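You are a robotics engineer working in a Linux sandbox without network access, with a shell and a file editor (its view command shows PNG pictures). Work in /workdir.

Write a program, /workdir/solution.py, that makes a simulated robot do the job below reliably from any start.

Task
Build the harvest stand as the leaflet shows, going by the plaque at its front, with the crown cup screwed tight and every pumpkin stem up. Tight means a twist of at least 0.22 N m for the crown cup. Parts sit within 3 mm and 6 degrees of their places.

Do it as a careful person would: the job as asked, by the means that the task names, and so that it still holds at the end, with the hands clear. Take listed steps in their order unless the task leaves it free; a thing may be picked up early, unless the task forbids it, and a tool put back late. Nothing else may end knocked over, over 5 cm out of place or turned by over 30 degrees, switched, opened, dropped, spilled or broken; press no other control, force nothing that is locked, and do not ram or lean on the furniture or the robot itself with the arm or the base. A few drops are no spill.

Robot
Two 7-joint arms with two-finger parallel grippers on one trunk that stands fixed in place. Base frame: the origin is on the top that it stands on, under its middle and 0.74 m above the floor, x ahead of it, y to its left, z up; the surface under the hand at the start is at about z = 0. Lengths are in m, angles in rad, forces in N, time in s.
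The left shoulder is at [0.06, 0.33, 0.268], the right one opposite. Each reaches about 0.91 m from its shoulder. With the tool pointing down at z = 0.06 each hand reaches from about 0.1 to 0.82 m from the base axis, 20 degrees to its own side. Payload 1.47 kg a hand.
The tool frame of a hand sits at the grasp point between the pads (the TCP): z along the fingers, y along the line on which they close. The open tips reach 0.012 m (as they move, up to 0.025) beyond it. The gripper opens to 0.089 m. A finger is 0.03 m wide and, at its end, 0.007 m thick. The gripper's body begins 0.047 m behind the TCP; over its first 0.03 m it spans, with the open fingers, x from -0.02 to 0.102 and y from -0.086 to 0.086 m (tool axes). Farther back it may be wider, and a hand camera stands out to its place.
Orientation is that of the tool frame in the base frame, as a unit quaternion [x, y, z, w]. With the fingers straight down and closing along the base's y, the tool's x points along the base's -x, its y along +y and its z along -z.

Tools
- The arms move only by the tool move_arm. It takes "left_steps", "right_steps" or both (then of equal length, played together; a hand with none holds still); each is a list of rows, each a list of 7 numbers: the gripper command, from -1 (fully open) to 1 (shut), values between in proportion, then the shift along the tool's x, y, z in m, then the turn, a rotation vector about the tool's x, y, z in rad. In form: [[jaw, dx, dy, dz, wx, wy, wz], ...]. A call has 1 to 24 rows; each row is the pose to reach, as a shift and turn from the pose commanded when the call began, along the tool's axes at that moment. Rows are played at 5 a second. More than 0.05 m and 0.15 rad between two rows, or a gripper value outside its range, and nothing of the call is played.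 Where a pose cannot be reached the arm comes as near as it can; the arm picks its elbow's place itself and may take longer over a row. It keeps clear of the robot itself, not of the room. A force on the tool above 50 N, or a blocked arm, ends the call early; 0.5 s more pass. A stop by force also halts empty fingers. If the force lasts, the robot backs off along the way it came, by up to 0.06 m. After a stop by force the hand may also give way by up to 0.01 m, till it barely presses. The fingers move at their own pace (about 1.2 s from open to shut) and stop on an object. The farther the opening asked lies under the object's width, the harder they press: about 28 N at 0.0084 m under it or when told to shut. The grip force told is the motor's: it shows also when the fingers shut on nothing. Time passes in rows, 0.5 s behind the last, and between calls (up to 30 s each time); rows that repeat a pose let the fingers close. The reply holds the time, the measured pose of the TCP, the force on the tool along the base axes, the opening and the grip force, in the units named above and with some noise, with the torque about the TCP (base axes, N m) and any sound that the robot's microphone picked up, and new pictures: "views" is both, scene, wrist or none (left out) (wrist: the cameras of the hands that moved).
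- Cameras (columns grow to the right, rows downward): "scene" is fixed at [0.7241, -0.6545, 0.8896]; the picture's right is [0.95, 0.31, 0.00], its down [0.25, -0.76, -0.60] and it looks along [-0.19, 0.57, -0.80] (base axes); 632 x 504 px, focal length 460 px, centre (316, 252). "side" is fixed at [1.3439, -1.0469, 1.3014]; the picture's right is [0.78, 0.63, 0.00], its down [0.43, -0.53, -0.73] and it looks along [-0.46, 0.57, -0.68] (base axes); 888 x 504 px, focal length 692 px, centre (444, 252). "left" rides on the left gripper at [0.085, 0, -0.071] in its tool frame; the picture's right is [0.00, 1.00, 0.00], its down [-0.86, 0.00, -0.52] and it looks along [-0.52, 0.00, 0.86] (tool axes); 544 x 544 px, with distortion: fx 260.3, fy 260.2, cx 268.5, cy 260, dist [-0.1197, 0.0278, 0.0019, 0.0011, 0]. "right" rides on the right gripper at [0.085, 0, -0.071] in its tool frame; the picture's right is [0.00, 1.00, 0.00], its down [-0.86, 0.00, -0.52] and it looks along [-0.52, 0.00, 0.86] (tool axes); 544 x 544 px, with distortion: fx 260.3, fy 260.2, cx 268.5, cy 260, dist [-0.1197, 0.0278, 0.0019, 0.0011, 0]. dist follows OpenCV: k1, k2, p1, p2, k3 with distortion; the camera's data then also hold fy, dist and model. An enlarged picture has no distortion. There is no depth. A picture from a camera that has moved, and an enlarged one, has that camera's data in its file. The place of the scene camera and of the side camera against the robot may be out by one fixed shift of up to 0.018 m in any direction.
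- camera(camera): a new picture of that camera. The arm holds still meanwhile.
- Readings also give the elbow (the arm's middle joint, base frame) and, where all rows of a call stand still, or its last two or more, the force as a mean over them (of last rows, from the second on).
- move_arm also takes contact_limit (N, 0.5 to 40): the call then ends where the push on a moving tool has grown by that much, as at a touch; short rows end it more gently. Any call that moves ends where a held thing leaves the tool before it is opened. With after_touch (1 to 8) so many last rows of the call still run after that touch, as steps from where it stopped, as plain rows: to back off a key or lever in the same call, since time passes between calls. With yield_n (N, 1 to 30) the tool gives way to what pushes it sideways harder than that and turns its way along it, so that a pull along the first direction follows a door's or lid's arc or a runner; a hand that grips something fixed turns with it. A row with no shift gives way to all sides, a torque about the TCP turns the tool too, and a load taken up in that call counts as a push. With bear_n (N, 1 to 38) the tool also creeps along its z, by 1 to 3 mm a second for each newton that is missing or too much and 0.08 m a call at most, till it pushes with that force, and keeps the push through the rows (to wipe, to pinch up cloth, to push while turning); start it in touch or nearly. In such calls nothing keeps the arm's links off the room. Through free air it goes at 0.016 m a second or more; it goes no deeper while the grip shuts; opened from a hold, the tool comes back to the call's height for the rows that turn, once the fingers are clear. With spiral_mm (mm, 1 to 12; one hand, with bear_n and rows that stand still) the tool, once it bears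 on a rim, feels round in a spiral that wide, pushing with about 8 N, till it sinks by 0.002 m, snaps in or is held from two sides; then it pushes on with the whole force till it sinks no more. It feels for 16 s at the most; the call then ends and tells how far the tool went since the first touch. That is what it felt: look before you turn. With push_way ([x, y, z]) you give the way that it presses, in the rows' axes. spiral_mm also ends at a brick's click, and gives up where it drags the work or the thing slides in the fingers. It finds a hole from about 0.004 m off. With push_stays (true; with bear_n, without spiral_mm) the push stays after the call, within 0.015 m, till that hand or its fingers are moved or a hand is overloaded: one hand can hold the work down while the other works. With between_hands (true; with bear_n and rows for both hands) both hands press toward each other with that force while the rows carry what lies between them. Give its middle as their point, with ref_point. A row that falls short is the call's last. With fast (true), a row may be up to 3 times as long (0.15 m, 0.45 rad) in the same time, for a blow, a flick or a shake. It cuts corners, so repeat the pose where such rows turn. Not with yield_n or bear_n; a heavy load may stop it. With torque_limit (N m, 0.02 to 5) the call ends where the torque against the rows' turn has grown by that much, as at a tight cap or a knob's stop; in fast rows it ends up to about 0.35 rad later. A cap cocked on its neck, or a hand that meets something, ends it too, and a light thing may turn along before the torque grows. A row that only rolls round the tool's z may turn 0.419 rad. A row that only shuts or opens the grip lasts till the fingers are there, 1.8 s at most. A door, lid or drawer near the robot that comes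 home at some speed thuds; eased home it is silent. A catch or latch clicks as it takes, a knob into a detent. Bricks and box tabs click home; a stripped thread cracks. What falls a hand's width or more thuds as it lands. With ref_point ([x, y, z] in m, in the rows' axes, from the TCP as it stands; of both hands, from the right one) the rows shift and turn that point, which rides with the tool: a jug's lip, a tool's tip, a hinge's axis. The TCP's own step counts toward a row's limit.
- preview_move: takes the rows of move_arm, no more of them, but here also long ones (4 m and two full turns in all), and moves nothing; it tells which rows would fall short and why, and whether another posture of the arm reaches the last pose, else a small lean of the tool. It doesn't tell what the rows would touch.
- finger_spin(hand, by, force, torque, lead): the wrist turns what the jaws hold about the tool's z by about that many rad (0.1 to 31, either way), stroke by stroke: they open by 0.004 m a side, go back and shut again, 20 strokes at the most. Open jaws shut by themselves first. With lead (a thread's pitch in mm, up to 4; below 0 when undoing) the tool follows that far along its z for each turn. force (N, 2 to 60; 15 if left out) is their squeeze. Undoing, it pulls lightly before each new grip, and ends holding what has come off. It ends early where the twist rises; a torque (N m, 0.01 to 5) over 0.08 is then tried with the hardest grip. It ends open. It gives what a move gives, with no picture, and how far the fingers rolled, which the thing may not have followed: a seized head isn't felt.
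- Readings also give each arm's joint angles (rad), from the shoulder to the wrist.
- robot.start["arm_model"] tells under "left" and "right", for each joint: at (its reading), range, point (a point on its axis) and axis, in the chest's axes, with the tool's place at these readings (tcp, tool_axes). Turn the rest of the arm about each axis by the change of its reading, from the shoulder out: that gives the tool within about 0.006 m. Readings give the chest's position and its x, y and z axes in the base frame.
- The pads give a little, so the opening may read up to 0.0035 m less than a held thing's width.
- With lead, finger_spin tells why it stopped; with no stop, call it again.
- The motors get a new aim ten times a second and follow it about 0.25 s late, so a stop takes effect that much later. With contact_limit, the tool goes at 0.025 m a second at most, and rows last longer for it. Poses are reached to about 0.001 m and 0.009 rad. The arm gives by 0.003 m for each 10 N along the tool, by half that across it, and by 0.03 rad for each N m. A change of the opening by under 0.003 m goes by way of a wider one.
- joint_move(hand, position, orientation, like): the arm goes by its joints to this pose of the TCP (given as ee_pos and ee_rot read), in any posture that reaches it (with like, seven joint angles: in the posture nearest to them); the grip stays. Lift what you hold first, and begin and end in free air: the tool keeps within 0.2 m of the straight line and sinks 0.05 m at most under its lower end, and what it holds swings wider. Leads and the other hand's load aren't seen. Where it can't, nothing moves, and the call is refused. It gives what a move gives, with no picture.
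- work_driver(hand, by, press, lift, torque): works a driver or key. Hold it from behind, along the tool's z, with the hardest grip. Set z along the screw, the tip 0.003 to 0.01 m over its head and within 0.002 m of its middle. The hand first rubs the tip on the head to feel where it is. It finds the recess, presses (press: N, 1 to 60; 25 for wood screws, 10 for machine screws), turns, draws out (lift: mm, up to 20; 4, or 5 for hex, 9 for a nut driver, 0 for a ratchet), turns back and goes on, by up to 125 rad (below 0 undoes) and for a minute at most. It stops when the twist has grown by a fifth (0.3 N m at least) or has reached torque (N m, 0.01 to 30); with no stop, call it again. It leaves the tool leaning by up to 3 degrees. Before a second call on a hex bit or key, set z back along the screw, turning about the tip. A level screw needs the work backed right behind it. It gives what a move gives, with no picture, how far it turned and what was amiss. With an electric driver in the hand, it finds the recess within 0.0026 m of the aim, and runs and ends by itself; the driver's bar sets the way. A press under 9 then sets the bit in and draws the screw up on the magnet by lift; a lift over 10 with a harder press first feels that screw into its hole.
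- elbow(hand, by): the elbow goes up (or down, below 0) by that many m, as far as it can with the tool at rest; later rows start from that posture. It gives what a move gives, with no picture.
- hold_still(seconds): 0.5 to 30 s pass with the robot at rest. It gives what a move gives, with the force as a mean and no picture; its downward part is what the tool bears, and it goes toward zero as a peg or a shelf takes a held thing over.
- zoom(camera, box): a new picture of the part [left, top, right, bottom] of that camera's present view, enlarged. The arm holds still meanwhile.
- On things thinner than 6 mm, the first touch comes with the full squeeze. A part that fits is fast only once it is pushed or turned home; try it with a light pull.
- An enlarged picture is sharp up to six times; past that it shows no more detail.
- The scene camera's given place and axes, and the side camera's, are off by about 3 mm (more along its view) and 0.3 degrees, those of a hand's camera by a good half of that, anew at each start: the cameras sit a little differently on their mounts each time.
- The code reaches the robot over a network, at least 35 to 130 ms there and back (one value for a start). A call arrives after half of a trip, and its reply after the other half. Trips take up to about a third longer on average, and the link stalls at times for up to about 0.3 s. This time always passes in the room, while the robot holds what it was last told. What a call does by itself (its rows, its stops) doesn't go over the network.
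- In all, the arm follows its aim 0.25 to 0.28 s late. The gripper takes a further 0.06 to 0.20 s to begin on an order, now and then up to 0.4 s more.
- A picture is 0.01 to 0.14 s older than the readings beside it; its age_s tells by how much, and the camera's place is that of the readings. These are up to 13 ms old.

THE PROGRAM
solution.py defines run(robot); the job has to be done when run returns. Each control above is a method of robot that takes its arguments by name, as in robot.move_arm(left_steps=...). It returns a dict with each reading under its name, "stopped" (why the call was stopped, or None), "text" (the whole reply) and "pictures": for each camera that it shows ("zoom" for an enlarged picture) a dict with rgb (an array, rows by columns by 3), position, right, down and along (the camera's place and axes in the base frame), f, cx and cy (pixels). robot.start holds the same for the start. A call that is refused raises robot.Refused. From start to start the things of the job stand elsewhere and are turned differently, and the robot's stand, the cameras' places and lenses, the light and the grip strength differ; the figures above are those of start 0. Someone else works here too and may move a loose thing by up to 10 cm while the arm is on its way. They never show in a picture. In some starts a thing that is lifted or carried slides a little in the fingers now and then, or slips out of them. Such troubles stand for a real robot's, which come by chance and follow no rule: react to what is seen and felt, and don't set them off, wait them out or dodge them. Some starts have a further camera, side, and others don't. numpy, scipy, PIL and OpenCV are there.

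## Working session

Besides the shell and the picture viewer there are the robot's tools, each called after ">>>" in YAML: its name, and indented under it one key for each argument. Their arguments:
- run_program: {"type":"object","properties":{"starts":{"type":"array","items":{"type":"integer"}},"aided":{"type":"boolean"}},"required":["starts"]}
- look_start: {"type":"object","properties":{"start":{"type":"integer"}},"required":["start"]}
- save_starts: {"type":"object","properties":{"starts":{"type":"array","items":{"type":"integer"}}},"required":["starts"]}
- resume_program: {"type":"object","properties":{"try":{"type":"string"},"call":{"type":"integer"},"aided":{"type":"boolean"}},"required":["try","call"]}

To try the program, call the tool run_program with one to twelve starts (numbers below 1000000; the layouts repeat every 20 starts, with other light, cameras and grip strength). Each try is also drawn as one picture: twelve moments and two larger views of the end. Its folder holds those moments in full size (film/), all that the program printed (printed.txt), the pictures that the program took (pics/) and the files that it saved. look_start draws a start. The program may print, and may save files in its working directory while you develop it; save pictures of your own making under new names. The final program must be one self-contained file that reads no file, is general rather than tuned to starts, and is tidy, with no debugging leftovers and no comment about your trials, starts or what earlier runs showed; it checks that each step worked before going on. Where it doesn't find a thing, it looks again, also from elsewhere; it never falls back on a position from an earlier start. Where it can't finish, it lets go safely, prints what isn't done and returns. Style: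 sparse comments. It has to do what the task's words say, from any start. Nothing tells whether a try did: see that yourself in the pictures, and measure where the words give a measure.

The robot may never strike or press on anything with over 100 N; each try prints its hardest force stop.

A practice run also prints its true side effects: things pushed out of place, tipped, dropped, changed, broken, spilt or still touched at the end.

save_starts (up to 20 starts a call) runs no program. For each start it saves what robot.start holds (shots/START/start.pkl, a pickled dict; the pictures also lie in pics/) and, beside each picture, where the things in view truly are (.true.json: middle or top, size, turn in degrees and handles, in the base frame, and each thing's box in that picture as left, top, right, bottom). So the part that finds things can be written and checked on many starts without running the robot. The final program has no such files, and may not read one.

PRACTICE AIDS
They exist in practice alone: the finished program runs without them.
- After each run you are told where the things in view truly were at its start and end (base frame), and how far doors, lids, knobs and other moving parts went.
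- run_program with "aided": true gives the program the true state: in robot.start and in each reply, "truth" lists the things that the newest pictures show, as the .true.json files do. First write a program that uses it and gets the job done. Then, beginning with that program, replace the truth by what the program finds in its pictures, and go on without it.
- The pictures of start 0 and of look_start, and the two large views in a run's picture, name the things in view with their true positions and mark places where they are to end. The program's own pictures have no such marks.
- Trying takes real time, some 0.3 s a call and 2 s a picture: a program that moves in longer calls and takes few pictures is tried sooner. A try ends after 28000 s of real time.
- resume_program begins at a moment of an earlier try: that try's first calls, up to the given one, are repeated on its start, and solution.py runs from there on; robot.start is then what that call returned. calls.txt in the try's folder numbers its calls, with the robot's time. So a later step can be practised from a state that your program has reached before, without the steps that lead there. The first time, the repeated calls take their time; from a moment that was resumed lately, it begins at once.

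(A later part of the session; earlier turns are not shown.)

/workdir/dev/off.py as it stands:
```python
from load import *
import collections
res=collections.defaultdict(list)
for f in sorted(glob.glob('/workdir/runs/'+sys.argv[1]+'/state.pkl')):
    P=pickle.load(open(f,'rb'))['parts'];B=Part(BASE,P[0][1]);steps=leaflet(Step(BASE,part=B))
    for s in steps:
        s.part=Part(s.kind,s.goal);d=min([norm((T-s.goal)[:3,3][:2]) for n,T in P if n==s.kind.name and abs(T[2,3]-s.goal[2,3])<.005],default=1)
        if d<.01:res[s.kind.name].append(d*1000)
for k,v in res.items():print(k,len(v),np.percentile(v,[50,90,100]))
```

>>> run_program:
  starts: [31,40,41,42,43,44,45,46,47,59]

```text
start 31: the program ran to its end; ended at 1067 s after 689 calls; force stops 0; side effects: none; picture: runs/028_start31/film.png
truly, at the start (base frame, m): stand base middle [0.506, -0.048, 0.103], turned 89.0 degrees; thumb pot middle [0.587, -0.462, 0.031], turned 90.0 degrees; thyme plug middle [0.498, -0.461, 0.049], turned 90.0 degrees; baby pumpkin middle [0.397, -0.461, 0.029], turned 90.0 degrees; thumb pot middle [0.588, -0.367, 0.031], turned 90.0 degrees; thyme plug middle [0.498, -0.366, 0.049], turned 90.0 degrees; baby pumpkin middle [0.398, -0.366, 0.029], turned 130.0 degrees; thumb pot middle [0.588, -0.272, 0.031], turned 90.0 degrees; thyme plug middle [0.499, -0.271, 0.049], turned 90.0 degrees; baby pumpkin middle [0.398, -0.27, 0.029], turned 170.0 degrees; long spacer middle [0.35, 0.365, 0.056], turned 90.0 degrees; short spacer middle [0.42, 0.365, 0.033], turned 90.0 degrees; round deck middle [0.407, 0.225, 0.02], turned 90.0 degrees; candle cup middle [0.525, 0.14, 0.019], turned 90.0 degrees; beeswax candle middle [0.525, 0.288, 0.031],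 turned 90.0 degrees; candle cup middle [0.525, 0.215, 0.019], turned 90.0 degrees
truly, at the end (base frame, m): stand base middle [0.506, -0.048, 0.103], turned 89.0 degrees; thumb pot middle [0.547, -0.123, 0.047], turned 79.0 degrees; thyme plug middle [0.548, -0.121, 0.07], turned 83.0 degrees; baby pumpkin middle [0.461, -0.119, 0.045], turned -11.0 degrees; thumb pot middle [0.421, -0.046, 0.047], turned 129.0 degrees; thyme plug middle [0.422, -0.045, 0.07], turned 95.0 degrees; baby pumpkin middle [0.465, 0.026, 0.045], turned -137.0 degrees; thumb pot middle [0.55, 0.023, 0.047], turned 109.0 degrees; thyme plug middle [0.55, 0.023, 0.07], turned 140.0 degrees; baby pumpkin middle [0.59, -0.051, 0.045], turned 106.0 degrees; long spacer middle [0.506, -0.048, 0.071], turned 178.0 degrees; short spacer middle [0.506, -0.049, 0.168], turned 89.0 degrees; round deck middle [0.506, -0.048, 0.131], turned 179.0 degrees; candle cup middle [0.508, 0.005, 0.138], turned 48.0 degrees; beeswax candle middle [0.509, 0.005, 0.154], turned 69.0 degrees; candle cup middle [0.505, -0.103, 0.138], turned 51.0 degrees
the left hand is empty; trying again
the left hand is empty; trying again
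real 1368 cpu 81

start 40: the program ran to its end; ended at 1104 s after 702 calls; force stops 0; side effects: none; picture: runs/028_start40/film.png
truly, at the start (base frame, m): stand base middle [0.475, -0.045, 0.103], turned 90.0 degrees; thumb pot middle [0.586, -0.462, 0.031], turned 94.0 degrees; thyme plug middle [0.497, -0.467, 0.049], turned 94.0 degrees; baby pumpkin middle [0.397, -0.474, 0.029], turned 94.0 degrees; thumb pot middle [0.58, -0.367, 0.031], turned 94.0 degrees; thyme plug middle [0.491, -0.372, 0.049], turned 94.0 degrees; baby pumpkin middle [0.391, -0.379, 0.029], turned 134.0 degrees; thumb pot middle [0.574, -0.272, 0.031], turned 94.0 degrees; thyme plug middle [0.485, -0.278, 0.049], turned 94.0 degrees; baby pumpkin middle [0.385, -0.284, 0.029], turned 174.0 degrees; long spacer middle [0.347, 0.382, 0.056], turned 90.0 degrees; short spacer middle [0.417, 0.382, 0.033], turned 90.0 degrees; round deck middle [0.404, 0.242, 0.02], turned 90.0 degrees; candle cup middle [0.522, 0.157, 0.019], turned 90.0 degrees; beeswax candle middle [0.522, 0.305, 0.031], turned 90.0 degrees; candle cup middle [0.522, 0.232, 0.019], turned 90.0 degrees
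truly, at the end (base frame, m): stand base middle [0.473, -0.045, 0.103], turned 87.0 degrees; thumb pot middle [0.51, -0.122, 0.047], turned 82.0 degrees; thyme plug middle [0.511, -0.121, 0.07], turned 87.0 degrees; baby pumpkin middle [0.426, -0.116, 0.045], turned 64.0 degrees; thumb pot middle [0.387, -0.042, 0.047], turned 150.0 degrees; thyme plug middle [0.387, -0.041, 0.07], turned 161.0 degrees; baby pumpkin middle [0.435, 0.03, 0.045], turned -139.0 degrees; thumb pot middle [0.518, 0.025, 0.047], turned 85.0 degrees; thyme plug middle [0.519, 0.024, 0.07], turned 69.0 degrees; baby pumpkin middle [0.557, -0.049, 0.045], turned -120.0 degrees; long spacer middle [0.472, -0.046, 0.071], turned 177.0 degrees; short spacer middle [0.472, -0.045, 0.168], turned 87.0 degrees; round deck middle [0.473, -0.045, 0.131], turned 177.0 degrees; candle cup middle [0.475, 0.01, 0.138], turned 66.0 degrees; beeswax candle middle [0.474, 0.01, 0.154], turned 66.0 degrees; candle cup middle [0.471, -0.098, 0.138], turned 40.0 degrees
the candle cup is not where it was; trying again
real 1519 cpu 67

start 41: the program ran to its end; ended at 1144 s after 718 calls; force stops 0; side effects: none; picture: runs/028_start41/film.png
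truly, at the start (base frame, m): stand base middle [0.458, -0.035, 0.103], turned 136.0 degrees; thumb pot middle [0.827, -0.27, 0.031], turned 134.0 degrees; thyme plug middle [0.763, -0.332, 0.049], turned 134.0 degrees; baby pumpkin middle [0.691, -0.402, 0.029], turned 134.0 degrees; thumb pot middle [0.761, -0.202, 0.031], turned 134.0 degrees; thyme plug middle [0.697, -0.264, 0.049], turned 134.0 degrees; baby pumpkin middle [0.625, -0.333, 0.029], turned 174.0 degrees; thumb pot middle [0.696, -0.133, 0.031], turned 134.0 degrees; thyme plug middle [0.631, -0.195, 0.049], turned 134.0 degrees; baby pumpkin middle [0.559, -0.265, 0.029], turned -146.0 degrees; long spacer middle [0.06, 0.152, 0.056], turned 135.0 degrees; short spacer middle [0.11, 0.202, 0.033], turned 135.0 degrees; round deck middle [0.199, 0.093, 0.02], turned 135.0 degrees; candle cup middle [0.343, 0.117, 0.019], turned 135.0 degrees; beeswax candle middle [0.238, 0.221, 0.031], turned 135.0 degrees; candle cup middle [0.29, 0.17, 0.019], turned 135.0 degrees
truly, at the end (base frame, m): stand base middle [0.456, -0.035, 0.103], turned 133.0 degrees; thumb pot middle [0.537, -0.061, 0.047], turned -173.0 degrees; thyme plug middle [0.538, -0.061, 0.07], turned -135.0 degrees; baby pumpkin middle [0.474, -0.119, 0.045], turned 179.0 degrees; thumb pot middle [0.393, -0.093, 0.047], turned -12.0 degrees; thyme plug middle [0.393, -0.091, 0.07], turned -162.0 degrees; baby pumpkin middle [0.373, -0.009, 0.045], turned -13.0 degrees; thumb pot middle [0.438, 0.048, 0.047], turned 102.0 degrees; thyme plug middle [0.437, 0.049, 0.07], turned -164.0 degrees; baby pumpkin middle [0.517, 0.023, 0.045], turned 164.0 degrees; long spacer middle [0.456, -0.035, 0.071], turned -47.0 degrees; short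 spacer middle [0.456, -0.035, 0.168], turned 42.0 degrees; round deck middle [0.456, -0.034, 0.131], turned 42.0 degrees; candle cup middle [0.419, 0.005, 0.138], turned 108.0 degrees; beeswax candle middle [0.419, 0.004, 0.154], turned 107.0 degrees; candle cup middle [0.492, -0.074, 0.138], turned 87.0 degrees
real 1528 cpu 65

start 42: the program ran to its end; ended at 927 s after 577 calls; force stops 0; side effects: none; picture: runs/028_start42/film.png
truly, at the start (base frame, m): stand base middle [0.487, -0.04, 0.103], turned 90.0 degrees; thumb pot middle [0.594, -0.448, 0.031], turned 95.0 degrees; thyme plug middle [0.505, -0.456, 0.049], turned 95.0 degrees; baby pumpkin middle [0.405, -0.465, 0.029], turned 95.0 degrees; thumb pot middle [0.585, -0.354, 0.031], turned 95.0 degrees; thyme plug middle [0.496, -0.361, 0.049], turned 95.0 degrees; baby pumpkin middle [0.396, -0.371, 0.029], turned 135.0 degrees; thumb pot middle [0.577, -0.259, 0.031], turned 95.0 degrees; thyme plug middle [0.488, -0.267, 0.049], turned 95.0 degrees; baby pumpkin middle [0.388, -0.276, 0.029], turned 175.0 degrees; long spacer middle [0.346, 0.364, 0.056], turned 90.0 degrees; short spacer middle [0.416, 0.364, 0.033], turned 90.0 degrees; round deck middle [0.403, 0.224, 0.02], turned 90.0 degrees; candle cup middle [0.521, 0.139, 0.019], turned 90.0 degrees; beeswax candle middle [0.521, 0.287, 0.031], turned 90.0 degrees; candle cup middle [0.521, 0.214, 0.019], turned 90.0 degrees
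truly, at the end (base frame, m): stand base middle [0.487, -0.04, 0.103], turned 90.0 degrees; thumb pot middle [0.529, -0.113, 0.047], turned 86.0 degrees; thyme plug middle [0.531, -0.113, 0.07], turned 94.0 degrees; baby pumpkin middle [0.445, -0.113, 0.045], turned -5.0 degrees; thumb pot middle [0.401, -0.04, 0.047], turned 155.0 degrees; thyme plug middle [0.401, -0.038, 0.07], turned 164.0 degrees; baby pumpkin middle [0.445, 0.033, 0.045], turned -145.0 degrees; thumb pot middle [0.529, 0.034, 0.047], turned 86.0 degrees; thyme plug middle [0.53, 0.033, 0.07], turned 75.0 degrees; baby pumpkin middle [0.571, -0.041, 0.045], turned 125.0 degrees; long spacer middle [0.487, -0.04, 0.071], turned -180.0 degrees; short spacer middle [0.487, -0.04, 0.168], turned 91.0 degrees; round deck middle [0.487, -0.04, 0.131], turned -180.0 degrees; candle cup middle [0.488, 0.014, 0.138], turned 70.0 degrees; beeswax candle middle [0.488, 0.014, 0.154], turned 66.0 degrees; candle cup middle [0.489, -0.093, 0.138], turned 52.0 degrees
real 1220 cpu 62

start 43: the program ran to its end; ended at 1042 s after 602 calls; force stops 0; side effects: none; picture: runs/028_start43/film.png
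truly, at the start (base frame, m): stand base middle [0.507, -0.046, 0.103], turned 89.0 degrees; thumb pot middle [0.604, -0.439, 0.031], turned 93.0 degrees; thyme plug middle [0.515, -0.444, 0.049], turned 93.0 degrees; baby pumpkin middle [0.414, -0.45, 0.029], turned 93.0 degrees; thumb pot middle [0.599, -0.345, 0.031], turned 93.0 degrees; thyme plug middle [0.509, -0.349, 0.049], turned 93.0 degrees; baby pumpkin middle [0.409, -0.355, 0.029], turned 133.0 degrees; thumb pot middle [0.593, -0.25, 0.031], turned 93.0 degrees; thyme plug middle [0.504, -0.254, 0.049], turned 93.0 degrees; baby pumpkin middle [0.404, -0.26, 0.029], turned 173.0 degrees; long spacer middle [0.354, 0.368, 0.056], turned 90.0 degrees; short spacer middle [0.424, 0.367, 0.033], turned 90.0 degrees; round deck middle [0.411, 0.227, 0.02], turned 90.0 degrees; candle cup middle [0.528, 0.142, 0.019], turned 90.0 degrees; beeswax candle middle [0.529, 0.29, 0.031], turned 90.0 degrees; candle cup middle [0.529, 0.217, 0.019], turned 90.0 degrees
truly, at the end (base frame, m): stand base middle [0.454, -0.028, 0.103], turned 84.0 degrees; thumb pot middle [0.489, -0.105, 0.047], turned 178.0 degrees; thyme plug middle [0.489, -0.104, 0.07], turned 179.0 degrees; baby pumpkin middle [0.403, -0.096, 0.045], turned -2.0 degrees; thumb pot middle [0.369, -0.019, 0.047], turned 147.0 degrees; thyme plug middle [0.37, -0.017, 0.07], turned 155.0 degrees; baby pumpkin middle [0.419, 0.049, 0.045], turned -143.0 degrees; thumb pot middle [0.504, 0.04, 0.047], turned 77.0 degrees; thyme plug middle [0.505, 0.039, 0.07], turned 69.0 degrees; baby pumpkin middle [0.538, -0.036, 0.045], turned -143.0 degrees; long spacer middle [0.454, -0.028, 0.071], turned 175.0 degrees; short spacer middle [0.453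, -0.028, 0.168], turned 84.0 degrees; round deck middle [0.454, -0.028, 0.131], turned 174.0 degrees; candle cup middle [0.459, 0.025, 0.138], turned 62.0 degrees; beeswax candle middle [0.46, 0.024, 0.154], turned 64.0 degrees; candle cup middle [0.448, -0.082, 0.138], turned 45.0 degrees
real 1452 cpu 61

start 44: the program ran to its end; ended at 1000 s after 605 calls; force stops 0; side effects: none; picture: runs/028_start44/film.png
truly, at the start (base frame, m): stand base middle [0.482, -0.047, 0.103], turned 91.0 degrees; thumb pot middle [0.582, -0.43, 0.031], turned 92.0 degrees; thyme plug middle [0.493, -0.433, 0.049], turned 92.0 degrees; baby pumpkin middle [0.393, -0.437, 0.029], turned 92.0 degrees; thumb pot middle [0.579, -0.335, 0.031], turned 92.0 degrees; thyme plug middle [0.49, -0.338, 0.049], turned 92.0 degrees; baby pumpkin middle [0.389, -0.342, 0.029], turned 132.0 degrees; thumb pot middle [0.575, -0.24, 0.031], turned 92.0 degrees; thyme plug middle [0.486, -0.243, 0.049], turned 92.0 degrees; baby pumpkin middle [0.386, -0.247, 0.029], turned 172.0 degrees; long spacer middle [0.368, 0.377, 0.056], turned 86.0 degrees; short spacer middle [0.438, 0.372, 0.033], turned 86.0 degrees; round deck middle [0.414, 0.233, 0.02], turned 86.0 degrees; candle cup middle [0.526, 0.14, 0.019], turned 86.0 degrees; beeswax candle middle [0.537, 0.287, 0.031], turned 86.0 degrees; candle cup middle [0.531, 0.215, 0.019], turned 86.0 degrees
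truly, at the end (base frame, m): stand base middle [0.482, -0.047, 0.103], turned 91.0 degrees; thumb pot middle [0.526, -0.121, 0.047], turned 85.0 degrees; thyme plug middle [0.526, -0.12, 0.07], turned 83.0 degrees; baby pumpkin middle [0.441, -0.121, 0.045], turned -7.0 degrees; thumb pot middle [0.398, -0.048, 0.047], turned 133.0 degrees; thyme plug middle [0.398, -0.048, 0.07], turned 163.0 degrees; baby pumpkin middle [0.439, 0.026, 0.045], turned -138.0 degrees; thumb pot middle [0.524, 0.026, 0.047], turned 89.0 degrees; thyme plug middle [0.524, 0.028, 0.07], turned 142.0 degrees; baby pumpkin middle [0.567, -0.046, 0.045], turned 143.0 degrees; long spacer middle [0.482, -0.047, 0.071], turned -179.0 degrees; short spacer middle [0.483, -0.046, 0.168], turned 91.0 degrees; round deck middle [0.483, -0.046, 0.131], turned -179.0 degrees; candle cup middle [0.482, 0.008, 0.138], turned 66.0 degrees; beeswax candle middle [0.482, 0.007, 0.154], turned 66.0 degrees; candle cup middle [0.484, -0.101, 0.138], turned 56.0 degrees
real 1301 cpu 62

start 45: the program ran to its end; ended at 1020 s after 623 calls; force stops 0; side effects: none; picture: runs/028_start45/film.png
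truly, at the start (base frame, m): stand base middle [0.49, -0.045, 0.103], turned 88.0 degrees; thumb pot middle [0.593, -0.436, 0.031], turned 92.0 degrees; thyme plug middle [0.504, -0.439, 0.049], turned 92.0 degrees; baby pumpkin middle [0.403, -0.442, 0.029], turned 92.0 degrees; thumb pot middle [0.59, -0.341, 0.031], turned 92.0 degrees; thyme plug middle [0.501, -0.344, 0.049], turned 92.0 degrees; baby pumpkin middle [0.401, -0.347, 0.029], turned 132.0 degrees; thumb pot middle [0.588, -0.246, 0.031], turned 92.0 degrees; thyme plug middle [0.499, -0.249, 0.049], turned 92.0 degrees; baby pumpkin middle [0.398, -0.251, 0.029], turned 172.0 degrees; long spacer middle [0.351, 0.363, 0.056], turned 93.0 degrees; short spacer middle [0.421, 0.366, 0.033], turned 93.0 degrees; round deck middle [0.414, 0.225, 0.02], turned 93.0 degrees; candle cup middle [0.536, 0.146, 0.019], turned 93.0 degrees; beeswax candle middle [0.529, 0.293, 0.031], turned 93.0 degrees; candle cup middle [0.533, 0.221, 0.019], turned 93.0 degrees
truly, at the end (base frame, m): stand base middle [0.49, -0.045, 0.103], turned 88.0 degrees; thumb pot middle [0.53, -0.12, 0.047], turned 81.0 degrees; thyme plug middle [0.531, -0.12, 0.07], turned 86.0 degrees; baby pumpkin middle [0.446, -0.118, 0.045], turned -31.0 degrees; thumb pot middle [0.405, -0.043, 0.047], turned 134.0 degrees; thyme plug middle [0.405, -0.043, 0.07], turned 166.0 degrees; baby pumpkin middle [0.45, 0.03, 0.045], turned -129.0 degrees; thumb pot middle [0.534, 0.027, 0.047], turned 84.0 degrees; thyme plug middle [0.535, 0.027, 0.07], turned 76.0 degrees; baby pumpkin middle [0.574, -0.047, 0.045], turned -119.0 degrees; long spacer middle [0.49, -0.045, 0.071], turned 179.0 degrees; short spacer middle [0.49,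 -0.045, 0.168], turned 88.0 degrees; round deck middle [0.49, -0.046, 0.131], turned 179.0 degrees; candle cup middle [0.491, 0.01, 0.138], turned -20.0 degrees; beeswax candle middle [0.49, 0.011, 0.154], turned 42.0 degrees; candle cup middle [0.488, -0.1, 0.138], turned 54.0 degrees
the left hand is empty; trying again
real 1389 cpu 73

start 46: the program ran to its end; ended at 1031 s after 637 calls; force stops 0; side effects: none; picture: runs/028_start46/film.png
truly, at the start (base frame, m): stand base middle [0.503, -0.048, 0.103], turned 88.0 degrees; thumb pot middle [0.588, -0.482, 0.031], turned 87.0 degrees; thyme plug middle [0.499, -0.476, 0.049], turned 87.0 degrees; baby pumpkin middle [0.398, -0.471, 0.029], turned 87.0 degrees; thumb pot middle [0.593, -0.387, 0.031], turned 87.0 degrees; thyme plug middle [0.504, -0.381, 0.049], turned 87.0 degrees; baby pumpkin middle [0.404, -0.375, 0.029], turned 127.0 degrees; thumb pot middle [0.599, -0.292, 0.031], turned 87.0 degrees; thyme plug middle [0.51, -0.286, 0.049], turned 87.0 degrees; baby pumpkin middle [0.41, -0.28, 0.029], turned 167.0 degrees; long spacer middle [0.346, 0.379, 0.056], turned 91.0 degrees; short spacer middle [0.416, 0.381, 0.033], turned 91.0 degrees; round deck middle [0.406, 0.241, 0.02], turned 91.0 degrees; candle cup middle [0.526, 0.158, 0.019], turned 91.0 degrees; beeswax candle middle [0.522, 0.306, 0.031], turned 91.0 degrees; candle cup middle [0.524, 0.233, 0.019], turned 91.0 degrees
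truly, at the end (base frame, m): stand base middle [0.503, -0.048, 0.103], turned 88.0 degrees; thumb pot middle [0.543, -0.123, 0.047], turned 82.0 degrees; thyme plug middle [0.542, -0.124, 0.07], turned 82.0 degrees; baby pumpkin middle [0.459, -0.118, 0.045], turned -18.0 degrees; thumb pot middle [0.417, -0.044, 0.047], turned 154.0 degrees; thyme plug middle [0.417, -0.042, 0.07], turned 174.0 degrees; baby pumpkin middle [0.464, 0.027, 0.045], turned -147.0 degrees; thumb pot middle [0.548, 0.025, 0.047], turned 84.0 degrees; thyme plug middle [0.55, 0.024, 0.07], turned 64.0 degrees; baby pumpkin middle [0.586, -0.051, 0.045], turned 104.0 degrees; long spacer middle [0.503, -0.048, 0.071], turned 177.0 degrees; short spacer middle [0.503, -0.047, 0.168], turned 87.0 degrees; round deck middle [0.503, -0.048, 0.131], turned 178.0 degrees; candle cup middle [0.505, 0.007, 0.138], turned 67.0 degrees; beeswax candle middle [0.505, 0.006, 0.154], turned 39.0 degrees; candle cup middle [0.501, -0.101, 0.138], turned 42.0 degrees
the right hand is empty; trying again
the right hand is empty; trying again
the candle cup is not where it was; trying again
real 1315 cpu 73

start 47: the program ran to its end; ended at 1119 s after 722 calls; force stops 0; side effects: none; picture: runs/028_start47/film.png
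truly, at the start (base frame, m): stand base middle [0.453, -0.045, 0.103], turned 95.0 degrees; thumb pot middle [0.595, -0.444, 0.031], turned 93.0 degrees; thyme plug middle [0.506, -0.449, 0.049], turned 93.0 degrees; baby pumpkin middle [0.406, -0.454, 0.029], turned 93.0 degrees; thumb pot middle [0.59, -0.35, 0.031], turned 93.0 degrees; thyme plug middle [0.501, -0.354, 0.049], turned 93.0 degrees; baby pumpkin middle [0.401, -0.359, 0.029], turned 133.0 degrees; thumb pot middle [0.585, -0.255, 0.031], turned 93.0 degrees; thyme plug middle [0.496, -0.259, 0.049], turned 93.0 degrees; baby pumpkin middle [0.396, -0.264, 0.029], turned 173.0 degrees; long spacer middle [0.35, 0.365, 0.056], turned 90.0 degrees; short spacer middle [0.42, 0.365, 0.033], turned 90.0 degrees; round deck middle [0.407, 0.225, 0.02], turned 90.0 degrees; candle cup middle [0.525, 0.14, 0.019], turned 90.0 degrees; beeswax candle middle [0.525, 0.288, 0.031], turned 90.0 degrees; candle cup middle [0.525, 0.215, 0.019], turned 90.0 degrees
truly, at the end (base frame, m): stand base middle [0.453, -0.045, 0.103], turned 95.0 degrees; thumb pot middle [0.501, -0.115, 0.047], turned -22.0 degrees; thyme plug middle [0.502, -0.115, 0.07], turned 91.0 degrees; baby pumpkin middle [0.417, -0.121, 0.045], turned -2.0 degrees; thumb pot middle [0.368, -0.052, 0.047], turned 153.0 degrees; thyme plug middle [0.369, -0.052, 0.07], turned 178.0 degrees; baby pumpkin middle [0.406, 0.026, 0.045], turned -133.0 degrees; thumb pot middle [0.489, 0.032, 0.047], turned 89.0 degrees; thyme plug middle [0.491, 0.031, 0.07], turned 76.0 degrees; baby pumpkin middle [0.537, -0.039, 0.045], turned 136.0 degrees; long spacer middle [0.453, -0.044, 0.071], turned 95.0 degrees; short spacer middle [0.452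, -0.045, 0.168], turned 95.0 degrees; round deck middle [0.452, -0.044, 0.131], turned 95.0 degrees; candle cup middle [0.447, 0.011, 0.138], turned 71.0 degrees; beeswax candle middle [0.446, 0.01, 0.154], turned 72.0 degrees; candle cup middle [0.457, -0.097, 0.138], turned 57.0 degrees
the thumb pot does not show in its place; trying again
the thumb pot is not where it was; trying again
the thumb pot is not where it was; trying again
the thumb pot is not where it was; trying again
real 1452 cpu 87

start 59: the program ran to its end; ended at 940 s after 616 calls; force stops 0; side effects: none; picture: runs/028_start59/film.png
truly, at the start (base frame, m): stand base middle [0.477, -0.05, 0.103], turned 92.0 degrees; thumb pot middle [0.585, -0.441, 0.031], turned 89.0 degrees; thyme plug middle [0.496, -0.439, 0.049], turned 89.0 degrees; baby pumpkin middle [0.395, -0.439, 0.029], turned 89.0 degrees; thumb pot middle [0.586, -0.346, 0.031], turned 89.0 degrees; thyme plug middle [0.497, -0.344, 0.049], turned 89.0 degrees; baby pumpkin middle [0.396, -0.344, 0.029], turned 129.0 degrees; thumb pot middle [0.587, -0.251, 0.031], turned 89.0 degrees; thyme plug middle [0.497, -0.249, 0.049], turned 89.0 degrees; baby pumpkin middle [0.397, -0.249, 0.029], turned 169.0 degrees; long spacer middle [0.348, 0.369, 0.056], turned 89.0 degrees; short spacer middle [0.418, 0.367, 0.033], turned 89.0 degrees; round deck middle [0.402, 0.227, 0.02], turned 89.0 degrees; candle cup middle [0.518, 0.139, 0.019], turned 89.0 degrees; beeswax candle middle [0.521, 0.287, 0.031], turned 89.0 degrees; candle cup middle [0.519, 0.214, 0.019], turned 89.0 degrees
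truly, at the end (base frame, m): stand base middle [0.477, -0.05, 0.103], turned 92.0 degrees; thumb pot middle [0.522, -0.123, 0.047], turned 82.0 degrees; thyme plug middle [0.523, -0.121, 0.07], turned 83.0 degrees; baby pumpkin middle [0.437, -0.125, 0.045], turned -29.0 degrees; thumb pot middle [0.392, -0.053, 0.047], turned 131.0 degrees; thyme plug middle [0.393, -0.052, 0.07], turned 101.0 degrees; baby pumpkin middle [0.433, 0.021, 0.045], turned -59.0 degrees; thumb pot middle [0.517, 0.025, 0.047], turned 110.0 degrees; thyme plug middle [0.519, 0.025, 0.07], turned 70.0 degrees; baby pumpkin middle [0.562, -0.048, 0.045], turned 130.0 degrees; long spacer middle [0.477, -0.05, 0.071], turned -178.0 degrees; short spacer middle [0.477, -0.05, 0.168], turned 92.0 degrees; round deck middle [0.477, -0.05, 0.131], turned -178.0 degrees; candle cup middle [0.475, 0.004, 0.138], turned 70.0 degrees; beeswax candle middle [0.475, 0.004, 0.154], turned 69.0 degrees; candle cup middle [0.479, -0.105, 0.138], turned 61.0 degrees
the orange pumpkin is not where it was; trying again
real 1244 cpu 68
```

```bash
cd /workdir && cat dev/mk.sh dev/show.sh && wc -l src/*.py && ls runs | tail -15
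```

```text
cd /workdir
if [ "$1" = final ]; then cat src/*.py | grep -v '#DBG' > solution.py; else cat src/*.py $@ dev/hook.py > solution.py; fi
python3 -c "import solution"
for d in "$@"; do echo "== $d"; grep -v -E '^[0-9]+ +(held|far|pick|down|support|placed|calib|plaque|check|stock|stand|spin|started|twist) |gap [0-9.]+ [0-9]|tilt -?0|^    ' /workdir/runs/$d/dbg.txt | cut -c1-130; done
  102 src/1_geom.py
  106 src/2_kit.py
  548 src/3_view.py
  190 src/4_arm.py
   90 src/5_plan.py
  337 src/6_bench.py
  438 src/7_job.py
 1811 total
027_start1
027_start10
027_start11
027_start8
027_start9
028_start31
028_start40
028_start41
028_start42
028_start43
028_start44
028_start45
028_start46
028_start47
028_start59
```

```bash
cd /workdir && sh dev/show.sh 028_start47 | cut -c1-200 | tail -70; cd dev && python3 off.py '028*' | cut -c1-220
```

```text
== 028_start47
68 missing []
141 TROUBLE the thumb pot does not show in its place
155 TROUBLE the thumb pot is not where it was
169 TROUBLE the thumb pot is not where it was
183 TROUBLE the thumb pot is not where it was
192    righting cost 0.02
192 RIGHT thumb pot right [497.0, -115.45, 71.99] [90.0, -1.91] -1.91 51.92
195    at [-2.3, 0.65, -0.19] [-0.2, -0.1, 1.2]
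197    gap 52.0 [0.9, 0.4, 1.2]
202    set down [585.74, -255.1, 8.0] [0.0, -1.91] [0.31, -1.07, -1.08] [-0.6, -0.2, -0.1]
211    examined thumb pot [588.24, -262.67, 30.5] 0.0 0.95
421    spiral [1.18, -0.15, 17.3] None
thumb pot 30 [0.84 1.3  1.65]
thyme plug 30 [1.16 2.11 3.3 ]
white pumpkin 30 [0.9  1.71 2.56]
long spacer 10 [0.6  1.   1.01]
round deck 10 [0.54 0.99 1.36]
candle cup 20 [1.2  2.34 2.83]
candle 20 [1.46 2.29 2.91]
orange pumpkin 30 [1.16 2.31 2.72]
short spacer 10 [0.54 0.83 0.87]
crown cup 10 [0.52 2.04 2.87]
```

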